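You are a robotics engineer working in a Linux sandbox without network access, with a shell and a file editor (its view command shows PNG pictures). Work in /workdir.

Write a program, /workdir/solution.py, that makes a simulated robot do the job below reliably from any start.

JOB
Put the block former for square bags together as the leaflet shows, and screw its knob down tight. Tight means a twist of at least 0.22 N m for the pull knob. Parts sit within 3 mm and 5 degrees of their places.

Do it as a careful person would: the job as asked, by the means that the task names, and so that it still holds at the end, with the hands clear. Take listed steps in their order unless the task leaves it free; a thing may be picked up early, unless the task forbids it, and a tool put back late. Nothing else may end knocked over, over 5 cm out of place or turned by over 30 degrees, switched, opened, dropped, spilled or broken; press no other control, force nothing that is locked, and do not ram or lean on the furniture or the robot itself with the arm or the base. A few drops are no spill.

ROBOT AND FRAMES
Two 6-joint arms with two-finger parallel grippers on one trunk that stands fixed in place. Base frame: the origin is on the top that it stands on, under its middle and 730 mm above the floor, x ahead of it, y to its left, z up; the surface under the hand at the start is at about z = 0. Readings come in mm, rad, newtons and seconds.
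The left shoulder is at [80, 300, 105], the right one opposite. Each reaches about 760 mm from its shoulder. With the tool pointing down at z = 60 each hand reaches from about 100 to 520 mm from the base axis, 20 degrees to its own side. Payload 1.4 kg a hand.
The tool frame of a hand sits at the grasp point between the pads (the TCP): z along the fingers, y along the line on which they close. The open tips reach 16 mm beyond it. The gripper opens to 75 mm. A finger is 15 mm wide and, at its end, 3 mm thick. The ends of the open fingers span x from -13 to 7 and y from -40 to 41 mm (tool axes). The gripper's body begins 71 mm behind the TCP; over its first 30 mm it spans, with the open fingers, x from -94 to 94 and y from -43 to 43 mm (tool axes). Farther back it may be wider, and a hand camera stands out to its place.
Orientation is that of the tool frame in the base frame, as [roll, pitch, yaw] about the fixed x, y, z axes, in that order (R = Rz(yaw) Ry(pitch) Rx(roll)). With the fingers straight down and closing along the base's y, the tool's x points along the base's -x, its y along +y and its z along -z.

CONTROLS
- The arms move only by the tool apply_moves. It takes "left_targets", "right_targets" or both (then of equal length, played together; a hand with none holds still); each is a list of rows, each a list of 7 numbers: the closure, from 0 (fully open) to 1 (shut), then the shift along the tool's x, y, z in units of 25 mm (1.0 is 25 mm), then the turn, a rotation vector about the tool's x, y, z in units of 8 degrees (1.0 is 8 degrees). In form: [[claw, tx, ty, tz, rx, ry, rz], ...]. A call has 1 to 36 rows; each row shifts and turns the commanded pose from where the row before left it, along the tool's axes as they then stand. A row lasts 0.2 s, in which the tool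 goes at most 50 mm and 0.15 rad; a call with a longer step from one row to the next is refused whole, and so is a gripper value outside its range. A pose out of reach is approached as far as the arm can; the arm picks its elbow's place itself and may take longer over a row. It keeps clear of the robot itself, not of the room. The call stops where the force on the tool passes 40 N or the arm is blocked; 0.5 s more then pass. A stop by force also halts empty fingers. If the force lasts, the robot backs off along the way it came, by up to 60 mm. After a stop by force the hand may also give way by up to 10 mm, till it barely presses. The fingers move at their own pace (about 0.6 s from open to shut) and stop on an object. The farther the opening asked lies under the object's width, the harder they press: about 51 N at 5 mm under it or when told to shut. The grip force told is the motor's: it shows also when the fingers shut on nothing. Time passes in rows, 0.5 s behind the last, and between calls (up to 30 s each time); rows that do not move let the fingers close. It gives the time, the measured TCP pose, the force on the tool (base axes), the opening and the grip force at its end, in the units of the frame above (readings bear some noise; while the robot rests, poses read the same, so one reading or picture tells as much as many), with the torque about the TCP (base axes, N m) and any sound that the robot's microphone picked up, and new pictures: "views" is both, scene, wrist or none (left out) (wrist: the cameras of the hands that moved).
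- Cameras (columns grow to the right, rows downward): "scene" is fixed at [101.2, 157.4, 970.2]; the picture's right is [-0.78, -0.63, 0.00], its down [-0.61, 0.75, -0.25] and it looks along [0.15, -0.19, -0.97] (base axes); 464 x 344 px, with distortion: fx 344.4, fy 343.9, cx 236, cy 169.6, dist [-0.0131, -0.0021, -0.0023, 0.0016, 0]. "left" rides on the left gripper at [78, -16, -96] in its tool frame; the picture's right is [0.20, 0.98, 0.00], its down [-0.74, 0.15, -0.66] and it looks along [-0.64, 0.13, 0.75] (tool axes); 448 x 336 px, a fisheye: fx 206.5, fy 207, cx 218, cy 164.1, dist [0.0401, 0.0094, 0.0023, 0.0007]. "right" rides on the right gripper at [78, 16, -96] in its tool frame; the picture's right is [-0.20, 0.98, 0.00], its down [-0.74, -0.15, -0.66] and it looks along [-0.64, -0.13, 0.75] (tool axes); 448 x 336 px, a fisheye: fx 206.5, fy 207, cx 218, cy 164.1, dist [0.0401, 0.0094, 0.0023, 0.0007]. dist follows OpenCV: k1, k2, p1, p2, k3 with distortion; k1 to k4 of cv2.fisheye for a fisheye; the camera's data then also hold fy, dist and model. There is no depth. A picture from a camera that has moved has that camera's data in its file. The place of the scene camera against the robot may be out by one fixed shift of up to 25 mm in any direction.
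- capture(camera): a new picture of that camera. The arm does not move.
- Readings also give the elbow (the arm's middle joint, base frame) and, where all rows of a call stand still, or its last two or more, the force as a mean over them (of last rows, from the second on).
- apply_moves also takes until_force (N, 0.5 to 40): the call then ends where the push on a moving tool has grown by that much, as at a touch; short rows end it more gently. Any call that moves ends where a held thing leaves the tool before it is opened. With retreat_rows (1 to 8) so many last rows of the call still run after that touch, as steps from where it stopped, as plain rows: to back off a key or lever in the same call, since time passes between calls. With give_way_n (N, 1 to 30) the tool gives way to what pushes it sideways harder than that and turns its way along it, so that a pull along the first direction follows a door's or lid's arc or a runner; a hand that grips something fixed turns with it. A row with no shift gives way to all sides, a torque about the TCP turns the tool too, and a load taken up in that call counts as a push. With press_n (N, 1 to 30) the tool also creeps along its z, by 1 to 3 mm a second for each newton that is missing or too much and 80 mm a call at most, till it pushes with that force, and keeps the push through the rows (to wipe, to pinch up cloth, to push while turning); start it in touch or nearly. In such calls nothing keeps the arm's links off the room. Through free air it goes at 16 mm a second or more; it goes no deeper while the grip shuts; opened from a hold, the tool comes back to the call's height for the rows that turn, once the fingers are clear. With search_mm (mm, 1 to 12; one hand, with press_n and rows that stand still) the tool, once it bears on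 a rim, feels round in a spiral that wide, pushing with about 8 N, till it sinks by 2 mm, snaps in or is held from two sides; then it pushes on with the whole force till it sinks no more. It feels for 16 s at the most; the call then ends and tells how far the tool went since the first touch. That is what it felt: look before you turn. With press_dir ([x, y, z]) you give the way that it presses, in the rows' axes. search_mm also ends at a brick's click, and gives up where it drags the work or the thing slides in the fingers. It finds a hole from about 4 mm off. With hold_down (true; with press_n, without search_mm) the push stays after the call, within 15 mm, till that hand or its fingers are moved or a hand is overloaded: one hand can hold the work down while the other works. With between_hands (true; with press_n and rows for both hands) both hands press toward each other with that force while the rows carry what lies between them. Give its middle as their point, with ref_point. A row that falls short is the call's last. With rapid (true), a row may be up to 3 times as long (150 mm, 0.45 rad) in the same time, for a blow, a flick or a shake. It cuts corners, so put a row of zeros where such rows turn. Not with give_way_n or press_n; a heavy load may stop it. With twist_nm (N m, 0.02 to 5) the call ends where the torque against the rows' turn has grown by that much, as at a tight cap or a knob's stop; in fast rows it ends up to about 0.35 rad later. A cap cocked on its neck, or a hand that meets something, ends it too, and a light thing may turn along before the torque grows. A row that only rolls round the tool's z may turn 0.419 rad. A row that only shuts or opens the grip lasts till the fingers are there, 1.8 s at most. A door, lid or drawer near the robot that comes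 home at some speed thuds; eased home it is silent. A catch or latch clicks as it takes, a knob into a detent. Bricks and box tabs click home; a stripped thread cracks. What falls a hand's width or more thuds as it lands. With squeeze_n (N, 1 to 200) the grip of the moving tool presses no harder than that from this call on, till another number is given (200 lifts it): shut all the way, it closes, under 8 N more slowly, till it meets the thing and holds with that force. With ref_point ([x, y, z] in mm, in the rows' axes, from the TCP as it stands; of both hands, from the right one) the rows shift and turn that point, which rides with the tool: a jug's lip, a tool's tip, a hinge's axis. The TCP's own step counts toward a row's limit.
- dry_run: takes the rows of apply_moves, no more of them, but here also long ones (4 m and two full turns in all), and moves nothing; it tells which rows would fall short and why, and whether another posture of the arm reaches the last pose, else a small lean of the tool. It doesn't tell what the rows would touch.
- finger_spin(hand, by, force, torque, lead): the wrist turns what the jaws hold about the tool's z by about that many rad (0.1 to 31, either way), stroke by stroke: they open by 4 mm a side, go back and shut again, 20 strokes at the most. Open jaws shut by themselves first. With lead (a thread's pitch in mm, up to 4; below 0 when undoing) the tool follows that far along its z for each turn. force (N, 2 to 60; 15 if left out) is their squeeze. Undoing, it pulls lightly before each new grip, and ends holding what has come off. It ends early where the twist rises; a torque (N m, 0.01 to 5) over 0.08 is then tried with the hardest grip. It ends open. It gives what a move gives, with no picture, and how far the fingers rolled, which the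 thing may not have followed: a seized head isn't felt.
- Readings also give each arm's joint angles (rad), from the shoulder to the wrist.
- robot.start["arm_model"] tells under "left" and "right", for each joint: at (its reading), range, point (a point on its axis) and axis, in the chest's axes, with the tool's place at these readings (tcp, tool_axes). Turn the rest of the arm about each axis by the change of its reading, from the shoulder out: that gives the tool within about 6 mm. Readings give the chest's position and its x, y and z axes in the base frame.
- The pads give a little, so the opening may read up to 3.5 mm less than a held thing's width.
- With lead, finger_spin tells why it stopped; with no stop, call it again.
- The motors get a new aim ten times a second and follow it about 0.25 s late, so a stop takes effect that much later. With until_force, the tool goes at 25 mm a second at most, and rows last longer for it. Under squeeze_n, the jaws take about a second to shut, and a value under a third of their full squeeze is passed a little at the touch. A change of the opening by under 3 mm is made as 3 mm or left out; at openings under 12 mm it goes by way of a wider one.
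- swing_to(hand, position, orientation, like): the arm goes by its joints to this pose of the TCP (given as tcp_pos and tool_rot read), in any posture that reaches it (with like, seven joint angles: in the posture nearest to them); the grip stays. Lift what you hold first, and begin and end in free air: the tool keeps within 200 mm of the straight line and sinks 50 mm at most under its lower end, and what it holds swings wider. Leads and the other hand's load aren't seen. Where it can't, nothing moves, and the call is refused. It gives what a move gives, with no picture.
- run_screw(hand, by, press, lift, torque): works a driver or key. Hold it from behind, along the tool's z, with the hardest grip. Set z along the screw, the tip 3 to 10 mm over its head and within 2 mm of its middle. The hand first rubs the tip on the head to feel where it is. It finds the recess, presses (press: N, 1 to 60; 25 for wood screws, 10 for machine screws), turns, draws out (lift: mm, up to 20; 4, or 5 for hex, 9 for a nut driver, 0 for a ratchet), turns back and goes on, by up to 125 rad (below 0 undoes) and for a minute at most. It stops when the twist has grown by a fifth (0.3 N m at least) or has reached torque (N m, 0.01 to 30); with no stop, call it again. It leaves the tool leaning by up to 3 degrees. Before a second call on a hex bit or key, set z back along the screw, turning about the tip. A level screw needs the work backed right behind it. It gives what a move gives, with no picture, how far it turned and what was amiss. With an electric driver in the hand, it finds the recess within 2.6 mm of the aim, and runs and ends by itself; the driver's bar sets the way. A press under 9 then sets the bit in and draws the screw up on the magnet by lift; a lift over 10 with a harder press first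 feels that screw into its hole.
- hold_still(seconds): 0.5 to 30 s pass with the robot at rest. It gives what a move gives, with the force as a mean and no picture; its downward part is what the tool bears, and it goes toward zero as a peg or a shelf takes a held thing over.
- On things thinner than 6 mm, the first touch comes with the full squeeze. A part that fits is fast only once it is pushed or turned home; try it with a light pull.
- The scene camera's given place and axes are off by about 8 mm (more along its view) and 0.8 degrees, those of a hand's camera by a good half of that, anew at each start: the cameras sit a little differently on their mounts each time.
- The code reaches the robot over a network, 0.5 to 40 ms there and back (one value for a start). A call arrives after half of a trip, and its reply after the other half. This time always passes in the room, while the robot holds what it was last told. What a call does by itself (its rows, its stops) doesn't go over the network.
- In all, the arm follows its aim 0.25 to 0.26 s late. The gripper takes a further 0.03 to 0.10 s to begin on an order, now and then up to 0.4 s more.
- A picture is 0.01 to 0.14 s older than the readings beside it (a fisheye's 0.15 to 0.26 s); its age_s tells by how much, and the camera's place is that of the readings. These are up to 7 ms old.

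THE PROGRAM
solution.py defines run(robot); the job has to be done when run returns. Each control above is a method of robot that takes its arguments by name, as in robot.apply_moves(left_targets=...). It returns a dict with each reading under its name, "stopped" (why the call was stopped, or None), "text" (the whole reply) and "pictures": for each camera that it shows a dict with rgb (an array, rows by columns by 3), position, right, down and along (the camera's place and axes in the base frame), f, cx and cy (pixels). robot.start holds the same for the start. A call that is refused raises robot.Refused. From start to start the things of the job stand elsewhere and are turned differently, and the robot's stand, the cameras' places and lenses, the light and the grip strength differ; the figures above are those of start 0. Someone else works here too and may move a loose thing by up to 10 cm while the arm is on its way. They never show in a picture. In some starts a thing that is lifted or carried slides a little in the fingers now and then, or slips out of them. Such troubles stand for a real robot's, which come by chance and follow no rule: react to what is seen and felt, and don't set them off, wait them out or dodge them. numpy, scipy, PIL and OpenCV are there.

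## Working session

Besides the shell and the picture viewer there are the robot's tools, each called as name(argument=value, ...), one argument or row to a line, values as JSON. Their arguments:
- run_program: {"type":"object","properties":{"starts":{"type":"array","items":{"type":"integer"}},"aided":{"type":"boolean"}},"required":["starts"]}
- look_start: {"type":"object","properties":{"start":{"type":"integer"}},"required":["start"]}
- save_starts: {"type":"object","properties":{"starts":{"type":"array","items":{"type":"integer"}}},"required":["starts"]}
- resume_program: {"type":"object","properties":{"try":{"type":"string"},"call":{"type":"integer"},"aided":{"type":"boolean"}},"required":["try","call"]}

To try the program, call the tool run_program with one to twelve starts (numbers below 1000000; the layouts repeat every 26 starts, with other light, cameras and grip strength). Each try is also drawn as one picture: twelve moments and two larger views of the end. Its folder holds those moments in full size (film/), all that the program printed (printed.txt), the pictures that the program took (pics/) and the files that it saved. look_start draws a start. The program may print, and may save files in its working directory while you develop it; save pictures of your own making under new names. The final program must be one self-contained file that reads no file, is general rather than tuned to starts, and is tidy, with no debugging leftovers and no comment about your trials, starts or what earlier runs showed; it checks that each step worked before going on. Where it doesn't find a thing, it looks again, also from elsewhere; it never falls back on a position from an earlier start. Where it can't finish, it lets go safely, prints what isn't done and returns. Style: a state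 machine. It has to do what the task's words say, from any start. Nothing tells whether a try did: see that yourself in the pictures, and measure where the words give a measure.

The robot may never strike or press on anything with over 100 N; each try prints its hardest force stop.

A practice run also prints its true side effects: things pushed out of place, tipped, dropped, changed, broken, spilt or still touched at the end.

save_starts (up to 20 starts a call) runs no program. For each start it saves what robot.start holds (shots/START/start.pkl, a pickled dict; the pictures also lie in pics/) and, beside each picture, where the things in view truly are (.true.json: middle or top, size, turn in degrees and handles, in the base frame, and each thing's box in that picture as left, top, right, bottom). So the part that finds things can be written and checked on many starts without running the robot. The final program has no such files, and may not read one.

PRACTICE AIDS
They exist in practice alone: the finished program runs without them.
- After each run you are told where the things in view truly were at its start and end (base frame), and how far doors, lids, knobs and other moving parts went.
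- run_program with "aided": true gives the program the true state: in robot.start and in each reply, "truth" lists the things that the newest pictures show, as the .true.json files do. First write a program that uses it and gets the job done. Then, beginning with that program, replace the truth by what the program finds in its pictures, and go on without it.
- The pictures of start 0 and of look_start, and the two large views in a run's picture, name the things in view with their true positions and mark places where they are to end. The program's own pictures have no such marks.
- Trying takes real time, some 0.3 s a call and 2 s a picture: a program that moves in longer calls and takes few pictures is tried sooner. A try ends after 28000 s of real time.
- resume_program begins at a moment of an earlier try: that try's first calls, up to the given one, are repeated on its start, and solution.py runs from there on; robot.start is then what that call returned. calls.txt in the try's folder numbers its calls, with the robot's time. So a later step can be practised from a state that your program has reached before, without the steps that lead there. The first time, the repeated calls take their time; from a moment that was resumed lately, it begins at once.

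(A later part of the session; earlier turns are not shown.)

```bash
cd /workdir && python3 mont.py tmp/m.png 3 1.0 runs/058_start281/dbg_046.jpg runs/058_start281/dbg_050.jpg runs/058_start281/dbg_051.jpg runs/058_start281/dbg_053.jpg runs/058_start281/dbg_054.jpg runs/058_start281/dbg_058.jpg; sed -n '/^\[340 /,/^\[386 /p' runs/058_start281/log.txt | cut -c1-200; sed -n 420,564p src/g_scene.py
```

```text
[340 t899] look 82 l kno s0.84 c0.91 u1, fil FAIL s0.42 c0.91 u48, gus s0.89 c0.98 u2, cor= s0.81 c0.69 u0, sol= FAIL s0.31 c0.39 u2 
[340 t899] >> approach: the filler is not seen where it should be
[340 t899] STATE recover
[343 t906] STATE review
[345 t912]   FORGET filler [178.  22.  16.] None
[345 t912] look 83 l fil FAIL s0.65 c0.89 u41, cor= s0.85 c0.90 u1, sol= FAIL s0.52 c0.22 u4, NEW fil[176, 21, 16] up[-1.0, 0.0, 0.0] s0.69 c0.89 r228 
[345 t912]   FORGET filler [178.  22.  16.] None
[345 t912] STATE plan
[345 t912] >> the left hand takes the filler to a free spot
[345 t912] STATE approach
[348 t926] look 84 l kno s0.86 c0.91 u0, fil FAIL s0.51 c0.92 u11, gus s0.88 c0.99 u2, cor= s0.84 c0.69 u2, sol= s0.57 c0.51 u3 
[348 t926] >> approach: the filler is not seen where it should be
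[348 t926] STATE recover
[351 t934] STATE review
[353 t937]   FORGET filler [176.  21.  16.] None
[353 t937] look 85 l kno s0.91 c0.93 u2, fil FAIL s0.51 c0.67 u48, cor= s0.74 c0.81 u0, sol= FAIL s0.53 c-0.10 u2 
[355 t946] look 86 l kno s0.84 c0.47 u0, cor= s0.72 c0.82 u2, sol= FAIL s0.47 c0.18 u1 
[357 t956] look 87 l kno s0.88 c0.92 u0, gus s0.86 c0.99 u0, cor= s0.67 c0.60 u1, sol= FAIL s0.27 c-0.16 u1 
[359 t965] look 88 l kno s0.87 c0.88 u0, cor= s0.72 c0.72 u0, sol= FAIL s0.43 c-0.07 u1 
[359 t965]   FORGET filler [176.  21.  16.] None
[359 t965] STATE plan
[359 t965] STATE seek
[361 t973] look 89 l cor= s0.67 c0.69 u0, sol= FAIL s0.42 c-0.16 u1, NEW fil[174, 21, 21] up[-1.0, -0.0, 0.1] s0.75 c0.93 r285 
[361 t973] STATE plan
[361 t973] >> the left hand takes the filler to a free spot
[361 t973] STATE approach
[364 t1000] look 90 l kno s0.84 c0.91 u0, fil s0.72 c0.95 u1, gus s0.89 c0.99 u0, cor= s0.84 c0.74 u1, sol= FAIL s0.56 c0.03 u1 
[364 t1000] STATE grasp
[366 t1006]   creep True 2 0.2,-1.9,0.7 -0.1,-0.4,-0.6
[367 t1007] look 91 l kno s0.80 c0.88 u3, fil s0.71 c0.94 u2, gus s0.88 c0.98 u1, cor= s0.80 c0.67 u0, sol= FAIL s0.65 c-0.20 u1 
[371 t1012]   creep True 4 0.9,-0.1,-0.3 -0.7,-0.2,0.8 -0.3,0.8,0.5 -0.1,-0.3,-1.1
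[374 t1016]   creep True 2 0.2,-0.5,-0.3 -0.1,0.3,0.3
[375 t1017] look 92 l fil* s0.69 c0.93 u0, kno s0.81 c0.87 u4, gus s0.75 c0.98 u3, cor= s0.88 c0.55 u1, sol= FAIL s0.96 c-10.49 u0 
[375 t1017] STATE set_down
[377 t1023] look 93 l fil* s0.75 c0.95 u0, kno s0.84 c0.80 u1, cor= s0.93 c0.62 u0, sol= s0.78 c0.90 u2 
[380 t1026]   creep True 3 1.5,-2.9,0.1 -2.7,-0.2,-2 -0.6,-1.9,1
[381 t1028]   creep True 1 0.4,-1.5,3.7
[381 t1028] STATE release
[385 t1032] look 94 l fil s0.81 c0.91 u2, kno s0.83 c0.75 u4, cor= s0.73 c0.86 u1, sol= s0.74 c0.77 u1 
[385 t1032]   MISFIT ccor[0.8, 1.2, 0.4] | TRUE 
[385 t1032] STATE plan
[385 t1032] >> the right hand takes the filler to its seat
[385 t1032] STATE approach
[389 t1047] look 95 r fil s0.92 c0.96 u11, RE fil[480, -241, 50] up[0.0, -0.0, 1.0] s0.92 c0.96 r212 
[389 t1047] STATE grasp
[391 t1054]   creep True 2 0.6,1,-2.7 0.5,-0.4,-1.7
[392 t1054] look 96 r fil s0.91 c0.96 u7 
[396 t1059]   creep True 4 0.2,0.3,-1.3 -0,0.4,0 -0.3,0.1,0.9 -0.2,1.4,0.5
[399 t1064]   creep True 2 -1.2,0.2,-2.5 0.5,0.9,-1.2
[400 t1064] look 97 r fil* s0.87 c0.94 u0 
[400 t1064] STATE bring
[402 t1072] look 98 r fil* s0.80 c0.93 u0, cor= s0.91 c0.92 u1, sol= s0.83 c0.85 u1 
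[404 t1074] look 99 r fil* s0.78 c0.93 u0, cor= s0.89 c0.89 u1, sol= s0.87 c0.82 u2 
[406 t1078]   creep True 2 1.3,-0.1,-1.8 1,-0.4,0.1
[406 t1078] STATE align
[407 t1079]   creep True 1 0.5,-0.9,1.6
[412 t1089]   settle miss 0.6 3.1,0.1,1.3 -2.2,-1.6,-1 2.1,1.3,0.8 -1.2,-0.7,-0.6 -0.3,0.6,0.4
[413 t1090] look 100 r fil* s0.84 c0.93 u0, cor= s0.93 c0.92 u2, sol= s0.86 c0.28 u3 
[420 t1105]   settle miss 0.6 0.7,-0.5,0.2 1.1,0.4,-0.4 -1.9,0.5,0.5 1.2,0.4,-0.2 0.1,1.2,0.2 -0.5,-1.7,0 0.5,0.4,0.8
[421 t1105] look 101 r fil* s0.83 c0.93 u0, cor= s0.94 c0.93 u1, sol= s0.83 c0.30 u2 
[423 t1110]   settle miss 0.6 1,0.3,-0.3 0.5,-0.3,-0.4
[424 t1110] look 102 r fil* s0.86 c0.93 u0, cor= s0.95 c0.93 u2, sol= s0.82 c0.34 u0 
[424 t1110] STATE insert
[428 t1116]   creep True 4 0.7,0.5,-0.5 0.8,-0.9,-0.1 0.3,0.2,0.4 0.5,0.4,-0.3
[436 t1127]   creep False 8 -0.1,0.9,-0.6 0.9,0.8,0.2 1.1,1,1.7 0.1,2.1,2 -0.1,2.5,-0.1 -0.4,3.4,3.1 -0.7,3.4,2.1 -0.2,3.1,6.8
[437 t1127] look 103 r cor= s0.88 c0.92 u1, fil* s0.76 c0.50 u2, gus s0.85 c0.93 u1, fil s0.88 c0.95 u1 
[437 t1127]   inserted filler left 1.1 misses 0
[437 t1127] STATE release
[441 t1133] look 104 r cor= s0.88 c0.91 u1, fil= s0.87 c0.71 u1, gus s0.85 c0.91 u1 
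[441 t1133]   MISFIT ccor[0.3, 1.1, 0.1] sfil[0.3, 0.8, 0.4] | TRUE 
[441 t1133] STATE plan
[441 t1133] >> the left hand takes the filler to a free spot
[441 t1133] STATE approach
[445 t1148] look 105 l fil s0.85 c0.57 u6, sol= s0.84 c0.88 u0 
[445 t1148] STATE grasp
[447 t1153]   creep True 2 -0.1,3.2,-8.2 1,1.4,-6.4
[448 t1153] look 106 l fil s0.85 c0.62 u5, kno s0.85 c0.61 u0, sol= s0.76 c0.90 u1 
[452 t1158]   creep True 4 -0.8,0.8,-3.5 0,0.6,-0.8 0.3,-1.1,0.2 1.1,1.8,-0.9
[455 t1162]   creep True 2 2.8,-0.5,-4.6 -0.1,0.4,-2.4
[456 t1163] look 107 l fil* s0.87 c0.59 u1, kno s0.88 c0.51 u1, fil= s0.65 c0.84 u1, sol= s0.77 c0.87 u1 
[456 t1163] STATE set_down
[458 t1171] look 108 l fil= s0.70 c0.94 u5, fil* s0.80 c0.94 u0, cor= s0.86 c0.80 u3, sol= FAIL s0.77 c0.22 u1 
[461 t1175]   creep True 3 -0.9,3.4,-5.3 0.6,2.2,-1.6 1.8,1.5,-0.3
[462 t1176]   creep True 1 1.9,-0.9,3.8
[462 t1176] STATE release
[466 t1181] look 109 l fil= s0.70 c0.92 u3, cor= s0.84 c0.73 u1, sol= FAIL s0.75 c-0.43 u1, fil s0.84 c0.95 u0 
[466 t1181]   MISFIT ccor[0.7, 1.1, 0.2] sfil[0.8, 0.8, 0.2] | TRUE 
[466 t1181] STATE plan
[466 t1181] >> the left hand takes the filler to its seat
[466 t1181] STATE approach
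[469 t1187] look 110 l fil= s0.75 c0.85 u6, cor= s0.88 c0.87 u3, sol= s0.61 c0.75 u5, fil s0.84 c0.97 u2 
[469 t1187] STATE grasp
[471 t1194]   creep True 2 -0.6,1.4,-0.7 -1.2,0.7,2.2
[472 t1195] look 111 l fil= s0.73 c0.87 u2, cor= s0.88 c0.85 u2, sol= s0.67 c0.63 u1, fil s0.82 c0.97 u1 
[476 t1200]   creep True 4 -0.2,-0.7,2.5 1.6,0.5,1 -0.6,-0.9,0.6 -0,-0.4,-0.4
[479 t1205]   creep True 2 -3,2.6,-4.1 0.1,0.3,-1.2
[480 t1206] look 112 l fil* s0.78 c0.95 u1, fil= s0.74 c0.90 u4, cor= s0.89 c0.85 u1, sol= s0.70 c0.65 u1 
[480 t1206] STATE bring
[482 t1210] look 113 l fil* s0.80 c0.95 u0, cor= s0.87 c0.93 u3 
[484 t1212] look 114 l fil* s0.81 c0.95 u0, cor= s0.92 c0.93 u4 
[486 t1215]   creep True 2 0.9,-0.2,4.7 0.3,-0,3.7
[486 t1215] STATE align
[487 t1217]   creep True 1 1.6,0.1,-0.5
[492 t1229]   settle miss 0.7 1.3,0.5,-0.2 -0.6,-0.8,1 0.7,1.2,-1.1 1.1,0.1,0.6 -0.1,-0.7,-0.9
[493 t1230] look 115 l fil* s0.80 c0.93 u0, cor= s0.91 c0.93 u7 
[494 t1232]   settle miss 0.3 0.2,0.3,-0.1
[495 t1233] look 116 l fil* s0.80 c0.93 u0, cor= s0.91 c0.93 u0 
[495 t1233] STATE insert
[499 t1239]   creep True 4 0.2,0.5,-0.7 0.7,0.7,1.1 0.4,-0.4,2.2 0.5,-0.1,0.6
[507 t1250]   creep False 8 1,-0.1,-0.8 1.4,-0.7,0.5 1.5,-0.9,-0.1 0.4,-2.4,2.3 1.4,-2.3,2.8 1.7,-2.5,1.1 1.6,-2.4,2 1.5,-2.5,6.8
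[508 t1250] look 117 l fil= s0.82 c0.96 u0, cor= s0.88 c0.86 u0, fil* s0.70 c0.59 u0, gus s0.72 c0.88 u4 
[508 t1250]   inserted filler left 0.7 misses 0
[508 t1250] STATE release
[512 t1256] look 118 l fil= s0.81 c0.96 u1, cor= s0.88 c0.89 u0, fil= s0.89 c0.86 u0, gus s0.80 c0.91 u3 
[512 t1256]   MISFIT ccor[0.1, 1.1, 0.2] sfil[0.5, 1.0, 0.2] ffil[0.5, 0.3, 0.7] | TRUE 
[512 t1256] STATE plan
[512 t1256] >> the right hand takes the gusset to its seat
[512 t1256] STATE approach
[516 t1267] look 119 r gus s0.91 c0.99 u3, fil= s0.87 c0.94 u0, cor= s0.91 c0.89 u1, sol= s0.73 c0.55 u2, fil= s0.86 c0.58 u0 
[516 t1267] STATE grasp
[518 t1273]   creep True 2 0.6,-0.2,-2.2 -0.9,-0.1,-1.9
[519 t1274] look 120 r gus s0.91 c0.99 u2, fil= s0.89 c0.95 u0, cor= s0.90 c0.85 u0, sol= s0.70 c0.52 u1, fil= s0.88 c0.58 u0 
[523 t1279]   creep True 4 0.3,0.7,-0.4 -0.3,-0.1,-0.3 0.6,-0.5,1.4 -0.1,0.8,-0.8
[526 t1283]   creep True 2 -1,0.2,-0.7 -0.4,0.1,-1.2
[527 t1284] look 121 r gus* s0.86 c0.94 u0, fil= s0.90 c0.94 u0, cor= s0.92 c0.84 u0, sol= s0.76 c0.55 u0, fil= s0.93 c0.55 u0 
[527 t1284] STATE bring
[529 t1290] look 122 r gus* s0.86 c0.96 u0, fil= s0.93 c0.37 u1 
[531 t1293] look 123 r gus* s0.85 c0.95 u0, fil= s0.94 c0.41 u3 
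[533 t1296]   creep True 2 1.9,-0.1,5.9 0.3,0.5,-0.9
[533 t1296] STATE align
[534 t1297]   creep True 1 -0.1,-0.4,-1.8
[538 t1305]   settle miss 0.7 0.2,2.3,1.3 0,-2,-0.3 -0.6,0.7,-1.2 0.7,0.1,-0.1
[539 t1306] look 124 r gus* s0.84 c0.93 u0, cor= s0.91 c0.91 u1, fil= s0.95 c0.82 u0 
[542 t1313]   settle miss 0.4 -0.9,-1,-1.3 -0.9,0,1.3 0.2,0.4,-0.1
[543 t1314] look 125 r gus* s0.84 c0.94 u0, cor= s0.93 c0.91 u0, fil= s0.94 c0.83 u0 
[543 t1314] STATE insert
[547 t1320]   creep True 4 0,0.8,0.3 -0.2,0.1,1.7 -0.4,0.5,-0.3 -0.6,0.4,-0.2
[555 t1330]   creep False 8 -0.9,1,-1.6 -0.6,1.3,0 0.8,1.2,-0.8 1.3,1.8,1 0.5,2.3,0.6 1.6,2.4,2.4 1.2,2.9,2.6 1.2,2.9,7.2
[556 t1331] look 126 r fil= s0.80 c0.89 u1, cor= s0.92 c0.87 u4, fil= s0.78 c0.71 u1, gus* s0.76 c0.43 u0, gus s0.89 c0.94 u0 
[556 t1331]   inserted gusset left 0.9 misses 0
[556 t1331] STATE release
[560 t1336] look 127 r fil= s0.87 c0.91 u1, cor= s0.94 c0.89 u1, fil= s0.89 c0.74 u1, gus s0.90 c0.92 u2, gus= s0.95 c0.90 u0 
[560 t1336]   MISFIT ccor[0.0, 1.2, 0.6] sfil[0.8, 1.1, 0.6] ffil[0.9, 0.7, 0.5] sgus[1.4, 0.6, 0.7] | TRUE 
[560 t1336] STATE plan
[560 t1336] >> the right hand takes the gusset to a free spot
[560 t1336] STATE approach
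[563 t1344] look 128 r gus s0.80 c0.98 u3, cor= s0.93 c0.91 u2, fil= s0.84 c0.84 u0, gus= s0.94 c0.92 u0, fil= s0.88 c0.88 u0, sol= s0.81 c0.77 u2 
[563 t1344] STATE grasp
[565 t1351]   creep True 2 0.4,-0.5,0.6 -0.5,0,1.5
[566 t1352] look 129 r gus s0.77 c0.99 u3, fil= s0.84 c0.84 u1, cor= s0.92 c0.90 u1, gus= s0.92 c0.94 u1, fil= s0.84 c0.86 u0, sol= s0.82 c-0.70 u2 
[570 t1357]   creep True 4 0.8,-0.7,-0.7 -0.3,0.6,0.4 -0.2,0,-1.2 -0.2,0.1,0.7
[573 t1361]   creep True 2 -0.3,-0.8,2.4 -0.3,0.3,-1.1
[574 t1362] look 130 r gus* s0.66 c0.98 u0, fil= s0.64 c0.76 u0, cor= s0.79 c0.87 u0, gus= s0.94 c0.91 u0, fil= s0.82 c0.87 u0, sol= s0.83 c-3.80 u1 
[574 t1362] STATE set_down
[576 t1366] look 131 r gus* s0.71 c0.98 u0, fil= FAIL s0.00 c0.32 u0, cor= s0.86 c0.92 u1, sol= s0.77 c0.84 u1, fil= s0.82 c0.78 u0, gus= s0.89 c0.94 u0 
[579 t1370]   creep True 3 -0.9,1.5,1.5 -1.2,-0.1,-0.4 -1,0,0.8
[580 t1371]   creep True 1 -0.9,0.6,4.3
[580 t1371] STATE release
[584 t1376] look 132 r gus s0.83 c0.99 u1, fil= s0.82 c0.92 u0, cor= s0.88 c0.92 u0, sol= s0.64 c0.69 u1, fil= s0.83 c0.80 u0, gus= s0.91 c0.95 u0 
[584 t1376]   MISFIT ccor[0.8, 1.0, 1.5] sfil[1.3, 0.9, 1.5] ffil[0.1, 0.5, 1.5] sgus[1.5, 0.5, 1.5] | TRUE 
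[584 t1376] STATE plan
[584 t1376] >> the left hand takes the gusset to its seat
[584 t1376] STATE approach
[588 t1395] look 133 l cor= s0.81 c0.89 u7, fil= s0.87 c0.83 u1, gus s0.84 c0.95 u3 
[588 t1395] STATE grasp
[590 t1400]   creep True 2 -0.6,0.8,-1.9 0.1,1.4,0.3
[591 t1401] look 134 l fil= s0.85 c0.83 u5, gus s0.82 c0.94 u2 
[595 t1406]   creep True 4 0,0.8,-0.1 -0.4,0.4,0.1 -0.6,-0.1,-0.8 1.2,-0.3,-0.4
[598 t1410]   creep True 2 0.3,1.6,-0.1 0.7,-0.2,-0.3
[599 t1410] look 135 l gus* s0.76 c0.91 u0 
[599 t1410] STATE bring
[601 t1415] look 136 l gus* s0.84 c0.96 u0, cor= s0.89 c0.90 u3, fil= s0.84 c0.89 u1 
[603 t1417] look 137 l gus* s0.79 c0.94 u0, cor= s0.86 c0.91 u5, sol= s0.76 c0.72 u5, fil= s0.77 c0.87 u1 
[605 t1420]   creep True 2 0.6,-1.2,-1.1 1.1,0.5,-0.5
[605 t1420] STATE align
[606 t1422]   creep True 1 0.8,-0.6,-9.8
[609 t1428]   settle miss 0.5 2.7,-0.5,-3.3 -0.7,1.1,-2.3 -0.1,0.5,-0.2
[610 t1429] look 138 l gus* s0.82 c0.93 u0, cor= s0.88 c0.91 u6, fil= s0.79 c0.85 u2 
[616 t1444]   settle miss 0.5 0.5,0.1,-2.5 -0.3,0.5,1.8 0.3,-1,1.9 0.7,-0.4,-0.6 -0.4,0.7,-0.6 0.4,-0.3,-0.6
[617 t1444] look 139 l gus* s0.85 c0.93 u0, cor= s0.90 c0.92 u1, fil= s0.79 c0.86 u1 
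[625 t1463]   settle miss 0.8 -0.3,0.7,-0.2 -0.9,-0.2,-0.1 0.4,0,1.7 0.7,-0.6,0.2 0.8,0.4,-3.1 -0.4,-1.1,2.2 0.6,1.2,0 -0.8,0.2,-1.7
[626 t1464] look 140 l gus* s0.82 c0.93 u0, cor= s0.88 c0.92 u1, fil= s0.82 c0.84 u1 
[632 t1478]   settle miss 0.8 2.3,-0.5,1.2 -1,1.1,0.1 0,0,-1.6 1.5,-0.9,1.2 -0.9,0.2,0.4 0.7,0.4,0.1
[633 t1479] look 141 l gus* s0.84 c0.93 u0, cor= s0.90 c0.92 u0, fil= s0.80 c0.85 u0 
[635 t1484]   settle miss 0.5 -0.6,-0.1,-0.6 -0.5,-0.2,-0.4
[636 t1485] look 142 l gus* s0.82 c0.93 u0, cor= s0.90 c0.92 u1, fil= s0.80 c0.87 u0 
[636 t1485] STATE insert
[640 t1490]   creep True 4 -0.4,-0.6,-0.1 -1,0.5,-0.1 -0.4,-0.4,-0.2 -0.8,-0.6,0.6
[648 t1501]   creep False 8 -0.7,-0.6,-0.5 -0.4,-0.6,-0.9 -1,-1.9,-2.8 -1.1,-3,-2.4 -1,-3.5,1.3 -0.6,-3.8,1.4 -0.8,-4,2.8 -1.2,-4.3,7
[649 t1502] look 143 l fil= s0.77 c0.92 u1, cor= s0.88 c0.90 u2, fil= s0.72 c0.71 u0, gus* s0.83 c0.37 u1 
[649 t1502]   inserted gusset left 1.5 misses 0
[649 t1502] STATE release
[653 t1507] look 144 l gus= s0.87 c0.92 u1, fil= s0.84 c0.80 u3, cor= s0.89 c0.90 u0, sol= s0.70 c0.36 u4, fil= s0.73 c0.84 u0, gus= s0.91 c0.89 u0 
[653 t1507]   MISFIT ccor[0.6, 1.0, 0.1] sfil[0.5, 0.9, 0.3] ffil[0.5, 0.6, 0.2] sgus[0.1, 0.5, 0.5] fgus[0.9, 0.3, 0.3] | TRUE 
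[653 t1507] STATE plan
[653 t1507] STATE inspect
[656 t1519] look 145 r gus= s0.81 c0.98 u2, fil= FAIL s0.78 c0.17 u1, cor= s0.88 c0.77 u1, sol= s0.81 c-0.48 u0, fil= FAIL s0.71 c0.06 u0, gus= s0.89 c0.77 u2 
[658 t1523] look 146 r gus= s0.86 c0.98 u1, fil= s0.85 c0.83 u0, cor= s0.90 c0.93 u1, sol= s0.63 c0.05 u4, fil= s0.84 c0.80 u1, gus= s0.93 c0.92 u0 
[658 t1523]   MISFIT ccor[0.4, 0.9, 0.3] sfil[0.3, 0.8, 0.6] ffil[1.2, 0.5, 0.1] sgus[0.9, 0.4, 0.4] fgus[1.0, 0.2, 0.1] | TRUE 
[658 t1523] STATE plan
[658 t1523] >> the right hand takes the cover to its seat
[658 t1523] STATE approach
[661 t1530] look 147 r gus= s0.84 c0.98 u3, fil= s0.92 c0.72 u1, cov s0.95 c0.98 u2, cor= s0.97 c0.89 u1 
[661 t1530] STATE grasp
[663 t1533]   creep True 2 0,1.4,0.9 -0.7,0.4,0.9
[664 t1534] look 148 r gus= s0.76 c0.99 u1, cov s0.95 c0.98 u0 
[668 t1539]   creep True 4 -0.4,0.7,-0.4 0.9,-0.6,0.6 -0.4,-0.6,-0.2 0.2,0.2,0.6
[671 t1543]   creep True 2 0.8,0.6,1.4 -1.8,-0.3,-0.8
[672 t1544] look 149 r cov* s0.95 c0.97 u0, gus= s0.72 c0.99 u5 
[672 t1544] STATE bring
[674 t1550] look 150 r cov* s0.95 c0.98 u0, gus= s0.91 c0.87 u0, fil= s0.88 c0.28 u1, cor= s0.91 c0.81 u1, sol= s0.93 c0.82 u4, fil= s0.92 c0.29 u1, gus= s0.90 c0.77 u0 
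[676 t1552] look 151 r cov* s0.94 c0.97 u0, gus= s0.86 c0.92 u1, fil= s0.81 c0.35 u0, cor= s0.90 c0.82 u1, sol= s0.96 c0.77 u4, fil= s0.90 c0.38 u1, gus= s0.93 c0.71 u0 
[678 t1556]   creep True 2 1,1.2,3.6 1.8,0.5,-0
[678 t1556] STATE align
[679 t1557]   creep True 1 1.3,0.4,0.2
[682 t1563]   settle miss 0.5 -2,0.4,-1.3 -0.3,0.7,1.7 0,0.5,-0.3
[683 t1563] look 152 r cov* s0.95 c0.96 u0, gus= s0.65 c0.96 u1 
[683 t1563] STATE insert
[687 t1570]   creep True 4 0.5,0.5,-0.4 0.2,-0.3,-0.7 0.5,0.1,-1 0.8,-0.6,-1.1
[689 t1571]   creep False 2 1,-0.3,1.4 -0.1,0.6,6.6
[690 t1572] look 153 r cov* s0.95 c0.98 u0, gus= s0.65 c0.96 u1 
[690 t1572]   inserted cover left 0.5 misses 0
< truncated lines 223-300 >
...= s0.99 c-0.85 u0, gus= s0.92 c0.92 u0 
[799 t1781] STATE start_thread
[802 t1785]   creep True 3 -0.7,0.2,2.4 -1.2,-0.5,0.7 -0.7,-0.9,2.5
[805 t1790]   creep True 1 0.1,-0.1,-6.4
[806 t1791]   creep True 1 0.1,-0.3,0.1
[808 t1793] STATE wind
[810 t1800] look 177 r kno= s0.76 c0.73 u5, cov= s0.96 c0.93 u1 
[811 t1802]   settle miss 0.9 -0.6,0.3,1.8
[816 t1812]   wound 161 twist 0.00
[816 t1812] STATE wind
[818 t1818] look 178 r kno= s0.86 c0.74 u1, cov= s0.96 c0.92 u0, gus= s0.85 c0.86 u0, fil= FAIL s0.00 c-4.49 u0, cor= FAIL s0.00 c-50.84 u0, sol= FAIL s0.00 c-2.97 u0, fil= FAIL s0.00 c-1.92 u0, gus= 
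[820 t1823]   settle miss 1.1 1.8,-0.6,0.8 -0.5,1,-0.2
[825 t1833]   wound 305 twist 0.00
[825 t1833] STATE wind
[827 t1840] look 179 r kno= s0.85 c0.74 u1, cov= s0.96 c0.93 u1, gus= s0.85 c0.88 u0, fil= FAIL s0.00 c-2.14 u0, cor= FAIL s0.00 c-37.34 u0, sol= FAIL s0.00 c-2.71 u0, fil= FAIL s0.00 c-3.15 u0, gus= 
[828 t1842]   settle miss 0.7 -0.6,-0.2,1.4
[833 t1853]   wound 449 twist 0.00
[833 t1853] STATE wind
[835 t1860] look 180 r kno= s0.89 c0.73 u1, cov= s0.96 c0.93 u0, gus= s0.85 c0.85 u0, fil= FAIL s0.00 c-5.24 u0, cor= FAIL s0.00 c-48.80 u0, sol= FAIL s0.00 c-3.11 u0, fil= FAIL s0.00 c-1.94 u0, gus= 
[836 t1862]   settle miss 0.2 -0,0.2,0.1
[841 t1872]   wound 593 twist 0.00
[841 t1872] STATE wind
[843 t1879] look 181 r kno= s0.83 c0.74 u1, cov= s0.85 c0.93 u1, gus= s0.85 c0.80 u0, fil= FAIL s0.00 c-0.15 u0, cor= FAIL s0.00 c-23.07 u0, sol= FAIL s0.00 c-2.58 u0, fil= FAIL s0.00 c-0.40 u0, gus= 
[844 t1881]   settle miss 0.8 -0.2,-0.7,0.4
[849 t1891]   wound 736 twist 0.00
[849 t1891] STATE wind
[851 t1898] look 182 r kno= s0.88 c0.72 u1, cov= s0.96 c0.93 u1, gus= s0.85 c0.86 u0, fil= FAIL s0.00 c-2.71 u0, cor= FAIL s0.00 c-33.02 u0, sol= FAIL s0.00 c-2.63 u0, fil= FAIL s0.00 c-2.27 u0, gus= 
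[852 t1900]   settle miss 1.1 -0.5,-1,-0.1
[857 t1910]   wound 880 twist 0.00
[857 t1910] STATE wind
[859 t1917] look 183 r kno= s0.89 c0.72 u0, cov= s0.96 c0.93 u1, gus= s0.84 c0.87 u0, fil= FAIL s0.00 c-0.91 u0, cor= FAIL s0.00 c-40.92 u0, sol= FAIL s0.00 c-6.00 u0, fil= FAIL s0.00 c-2.72 u0, gus= 
[860 t1920]   settle miss 0.3 0.1,0.2,0.7
[865 t1930]   wound 1024 twist 0.00
[865 t1930] STATE wind
[867 t1936] look 184 r kno= s0.88 c0.73 u1, cov= s0.95 c0.91 u1, gus= s0.85 c0.87 u0, fil= FAIL s0.00 c-3.58 u0, cor= FAIL s0.00 c-44.39 u0, sol= FAIL s0.00 c-13.75 u0, fil= FAIL s0.00 c-2.71 u0, gus=
[868 t1939]   settle miss 0.2 0.2,0,0.2
[873 t1948]   wound 1167 twist 0.00
[873 t1948] STATE wind
[875 t1955] look 185 r kno= s0.89 c0.73 u1, cov= s0.90 c0.92 u1, gus= s0.84 c0.86 u0, fil= FAIL s0.00 c-0.13 u0, cor= FAIL s0.00 c-27.64 u0, sol= FAIL s0.00 c-12.50 u0, fil= FAIL s0.00 c-3.28 u0, gus=
[877 t1960]   settle miss 0.8 2.1,-0.9,0.8 -0.7,0.4,-0.5
[882 t1970]   wound 1312 twist 0.00
[882 t1970] STATE wind
[884 t1977] look 186 r kno= s0.86 c0.71 u1, cov= s0.94 c0.92 u1, gus= s0.85 c0.87 u0, fil= FAIL s0.00 c-0.56 u0, cor= FAIL s0.00 c-29.45 u0, sol= FAIL s0.00 c-17.13 u0, fil= FAIL s0.00 c-2.70 u0, gus=
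[885 t1979]   settle miss 0.8 -0.1,0.8,0.2
[890 t1989]   wound 1455 twist 0.00
[890 t1989] STATE wind
[892 t1996] look 187 r kno= s0.88 c0.72 u1, cov= s0.96 c0.92 u1, gus= s0.84 c0.89 u0, fil= FAIL s0.00 c-2.19 u0, cor= FAIL s0.00 c-41.38 u0, sol= FAIL s0.00 c-14.84 u0, fil= FAIL s0.00 c-3.15 u0, gus=
[894 t2001]   settle miss 0.9 0.7,-2.1,0.8 0.5,0.8,-1.3
[899 t2011]   wound 1593 twist 0.00
[899 t2011] STATE wind
[901 t2018] look 188 r kno= s0.91 c0.73 u1, cov= s0.93 c0.92 u1, gus= s0.85 c0.86 u0, fil= FAIL s0.00 c-0.51 u0, cor= FAIL s0.00 c-31.04 u0, sol= FAIL s0.00 c-15.33 u0, fil= FAIL s0.00 c-0.30 u0, gus=
[902 t2020]   settle miss 0.7 0.2,-0.6,1.3
[907 t2030]   wound 1731 twist 0.00
[907 t2030] STATE wind
[909 t2037] look 189 r kno= s0.87 c0.72 u1, cov= s0.88 c0.91 u3, gus= s0.84 c0.84 u0, fil= FAIL s0.00 c-0.20 u0, cor= FAIL s0.00 c-14.53 u0, sol= FAIL s0.00 c-15.79 u0, fil= FAIL s0.00 c-3.37 u0, gus=
[910 t2039]   settle miss 1.2 0.8,-0.8,-1.1
[913 t2046] REPLY apply_moves stopped in row 21 (right hand): the torque grew by the amount asked; the commanded pose is now the measured one []
[916 t2049]   wound 1862 twist 0.00
[916 t2049] STATE tighten
[918 t2054] look 190 r kno= s0.86 c0.67 u2, cov= s0.90 c0.95 u5, gus= s0.76 c0.87 u1, fil= s0.90 c0.44 u0, cor= s0.87 c0.86 u0, sol= FAIL s0.00 c-1.00 u0, fil= s0.90 c0.30 u1, gus= s0.85 c0.25 u0 
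[920 t2058]   settle miss 1.0 -2.5,2.5,-2.7 0.8,0.6,-0.4
[931 t2073] look 191 r kno= s0.94 c0.74 u0, cov= s0.94 c0.99 u2, gus= s0.64 c0.86 u1, fil= s0.93 c0.66 u0, cor= s0.90 c0.89 u0, sol= s0.77 c-1.15 u5, fil= s0.87 c0.61 u0, gus= s0.93 c0.87 u0 
[931 t2073]   MISFIT ccor[0.5, 0.9, 0.9] sfil[0.9, 0.8, 0.3] ffil[0.3, 0.6, 1.1] sgus[0.9, 0.4, 0.1] fgus[0.7, 0.3, 1.8] ccov[0.6, 0.3, 1.9] kkno[0.5, -0.2, 1.5] | TRUE 
[931 t2073]   wound 1862 twist 0.50
[931 t2073] STATE finish
[932 t2078] >> The former is put together, and its knob is tight with 0.50 N m.
[932 t2078] real 2403 s cpu 463
        for kind in filter(self.free_seats, SHAPES):
            for patch in sight.patches(kind, explained):
                if (kind, patch) not in sight.explanations:
                    sight.explanations[kind, patch] = self.best_explanation(sight, kind, patch, camera_slopes)
                match = sight.explanations[kind, patch]
                found += [(match.merit * match.area ** 0.2, kind, patch, match)] if match else []
        if found:
            _, kind, patch, match = max(found, key=lambda entry: entry[0])
            sight.explanations[kind, patch] = None
            self.admit(sight, kind, match, camera_slopes)
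        return bool(found)

    def best_explanation(self, sight, kind, patch, camera_slopes):
        """Parts are taken to stand; once something has gone wrong they may lie, or at last be propped on others."""
        ways = resting_poses(kind, 15)[:None if self.shaken else 1]
        matches = [self.explain(sight, kind, patch, poses, camera_slopes) for poses in ways]
        near = matches[:1] + [match for match in matches[1:] if match and match.range < 520]
        best = max(filter(None, near), key=lambda match: match.merit + 0.04 * (match is matches[0]), default=None)
        if self.puzzled and kind in self.missing() and not (best and best.support > 0.78):
            match = self.explain(sight, kind, patch, propped_poses(kind), camera_slopes, propped=True)
            if match and match.support > 0.72 and not (best and best.merit > match.merit - 0.1):
                return match
        return best

    def explain(self, sight, kind, patch, poses, camera_slopes, propped=False):
        """A convincing match of a part that rests, in one of these poses, where a patch of its colour is seen."""
        camera, shape, (area, pixel) = sight.camera(), SHAPES[kind], patch
        ray = camera[:3, :3] @ sight.rays(pixel)
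        bulk = carry(poses, PLATE_HEIGHT * UP if kind == 'sole' else shape.centre)
        ranges = (bulk[:, 2] - camera[2, 3]) / min(ray[2], -0.01)
        spot = camera[:3, 3] + ray * ranges[0]
        if not self.could_stand_at(spot) or propped and ranges[0] > 400:
            return None
        guesses = [inverse(camera) @ pose(camera[:3, 3] + ray * distance - offset) @ each
                   for each, offset, distance in zip(poses, bulk, ranges)]
        seeming = [np.isfinite(sight.silhouette(shape, guess, 0)[1]).sum() for guess in guesses[:7:3]]
        if not (0.08 if kind == 'sole' and self.shaken else 0.25) * min(seeming) < area < 2.5 * max(seeming):
            return None
        others = [(part.shape, sight.frame_of(part)) for part in self.parts
                  if (part.sight is sight or part.holder) and length((part.middle() - spot)[:2]) > 40]
        seen = self.belief.foresee(sight.slopes(inverse(camera) @ pose(spot), camera_slopes))
        tilt = np.trace(seen[3:5, 3:5]) / 2
        spread = np.diag((0, 0, seen[2, 2], tilt, tilt, 0) + doubt_on_table(25, 10) ** 2)
        spread = np.diag(ANY_POSE ** 2) if propped else both(poses[0, :3, :3].T) @ spread @ both(poses[0, :3, :3])
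        match = sight.locate(kind, guesses, spread, others, tries=60 if propped else 5)
        if match.colour > 0.6 and match.support < 0.78 and not propped:
            match = sight.locate(kind, guesses, spread, others, tries=len(guesses))
        if SYMMETRY[kind] > np.pi:
            facing_away = spun(match.frame, carry(match.frame, shape.centre), np.pi, sight.up)
            other = sight.locate(kind, [facing_away], spread, others, slide=False)
            match = other if other.merit > match.merit else match
        match.propped = propped
        return match if self.is_convincing(sight, kind, match) else None

    def is_convincing(self, sight, kind, match):
        """A good fit, nearly all in the picture, with table round it: the leaflet's drawings have paper."""
        if match.support < 0.62 or match.colour < 0.5:
            return False
        shape, camera = SHAPES[kind], sight.camera()
        whole = sight.inside(sight.project(carry(match.frame, shape.points))).mean()
        middle, size, angle = cv2.minAreaRect(np.float32(carry(camera @ match.frame, shape.skeleton)[:, :2]))
        corners = at_height(cv2.boxPoints((middle, (size[0] + 20, size[1] + 20), angle)), 0)
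        ring = sight.project(carry(inverse(camera), np.vstack([np.linspace(a, b, 6) for a, b in loop(corners)])))
        table, paper = [np.nansum(sight.look_up(sight.shares[name], ring)) for name in ('table', 'paper')]
        return whole > 0.75 and table > max(5, 1.5 * paper) and self.could_stand_at(np.r_[middle, 0])

    def could_stand_at(self, spot):
        robot = [(0, 0)] + [arm.chain.base[:2] for arm in self.rig.arms]
        behind = self.leaflet is not None and (np.abs(carry(inverse(self.leaflet), spot)[:2]) < (195, 80)).all()
        return (-80 < spot[0] < 820 and abs(spot[1]) < 750 and not behind
                and min(length(spot[:2] - point) for point in robot) > 75)

    def admit(self, sight, kind, match, camera_slopes):
        """Enter a newly matched part, unless one that was seen from nearer, or fits better, is in its place."""
        frame, doubt = sight.camera() @ match.frame, ANY_POSE if match.propped else doubt_on_table(30, 15)
        part = Part(kind, frame if match.propped else at_rest(kind, frame))
        rivals = [other for other in self.parts if length((other.middle() - part.middle())[:2]) < 30]
        for other in rivals:
            if other.sight is sight and other.match.merit > match.merit - 0.02:
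                other.nearest = min(other.nearest, other.match.range)
                return
        if any(other.holder or other.seat or other.nearest < 0.9 * match.range for other in rivals):
            return
        same = [other for other in rivals if other.kind == kind]
        before = same[0].frame if same else part.frame
        if same:
            same[0].frame, part = part.frame, same[0]
            self.belief.fade(part.slot, 0, doubt)
        else:
            self.belief.enrol(part, doubt)
        self.parts = [other for other in self.parts if other not in rivals] + [part]
        guess = sight.frame_of(part)
        self.belief.update(sight.slopes(guess, camera_slopes, part), match.information, match.pull_toward(guess))
        part.frame = most_like(kind, part.frame, before)
        part.trust, part.nearest, part.sight, part.match = 1, match.range, sight, match

    def find_leaflet(self, anew=False):
        """Search for the pose at which the leaflet's outline has paper inside and table outside."""
        rounds = [(35, 12 * DEG, 35)] * anew + [(12, 4 * DEG, 20), (4, 1.3 * DEG, 10)]
        for index, (step, angle, gap) in enumerate(rounds):
            if anew and index == 0:
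                axes = np.arange(200, 900, step), np.arange(-700, 700, step), np.arange(-np.pi, np.pi, angle)
            else:
                axes = [middle + size * np.arange(-4, 5) for middle, size in
                        zip((*self.leaflet[:2, 3], yaw_of(self.leaflet)), (step, step, angle))]
            poses = np.stack(np.meshgrid(*axes), -1).reshape(-1, 3)
            batches = np.array_split(poses, len(poses) // 700)
            scores = np.concatenate([self.leaflet_scores(batch, gap) for batch in batches])
            self.leaflet = upright(*poses[scores.argmax()])
        self.find_wall()

    def find_wall(self):
        """The wall rises behind the leaflet, where the table top ends: one plane for each way that it may run."""
        seen = cv2.morphologyEx(np.uint8(self.table_seen(self.sights)), cv2.MORPH_OPEN, np.ones((3, 3)))
        normals = about(2, yaw_of(self.leaflet) + np.arange(-14, 15, 2) * DEG)[..., 1]
        depths = normals @ self.leaflet[:3, 3] + np.arange(60, 500, 4)[:, None]
        beyond = (TABLE_CELLS[seen > 0] @ normals.T > depths[:, None]).sum(1)
        self.wall = np.c_[-normals, np.diag(depths[(depths + 2 * beyond).argmin(0)])]

    def leaflet_scores(self, poses, gap):
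        slope = (LEAFLET_RIDGE - LEAFLET_FRONT) / length(LEAFLET_RIDGE - LEAFLET_FRONT)
        across, back = np.eye(3)[:2]
        pairs = [(LEAFLET_FRONT + x * across, slope, -back) for x in np.linspace(-170, 170, 7)]
        for side in (across, -across):
            pairs += [(LEAFLET_FRONT + LEAFLET_HALF * side + distance * way, -side, side)
                      for way, distance in ((slope, 50), (slope, 110), (slope, 170), (back, 60), (back, 140))]
        face = [LEAFLET_FRONT + x * across + up * slope for x in np.linspace(-175, 175, 8) for up in (45, 80, 165, 200)]
        groups = [[edge + gap * inward for edge, inward, _ in pairs], [edge + gap * out for edge, _, out in pairs],
                  face, [LEAFLET_FRONT + x * across + up * slope for x, up in LEAFLET_YELLOW]]
        points = np.vstack(groups) @ about(2, poses[:, 2]).transpose(0, 2, 1) + (poses * (1, 1, 0))[:, None]
        scores = 0
        for sight in [self.overview] + self.sights:
            camera = sight.camera()
            pixels = sight.project(carry(inverse(camera), points))
            inside, outside, printed, spots = np.split(pixels, np.cumsum([len(group) for group in groups[:3]]), 1)
            paper, table = sight.shares['paper'] + sight.shares['knob'], sight.shares['table']
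            scores += np.nansum(np.minimum(sight.look_up(paper, inside), sight.look_up(table, outside)), 1)
            scores -= np.nansum(sight.look_up(table, inside), 1) + np.nansum(sight.look_up(table, printed), 1)
            yellow = cv2.dilate(sight.shares['cover'], np.ones((round(0.3 * gap + 3) * 2 + 1,) * 2))
            found = np.nan_to_num(sight.look_up(yellow, spots) - 0.5).sum(1)
            toward = camera[:3, 3] - points[:, -1]
            normals = about(2, poses[:, 2]) @ np.cross(across, slope)
            facing = (toward * normals).sum(1) / np.linalg.norm(toward, axis=1)
            scores += 8 * (facing > 0.15) * found
        return scores
```

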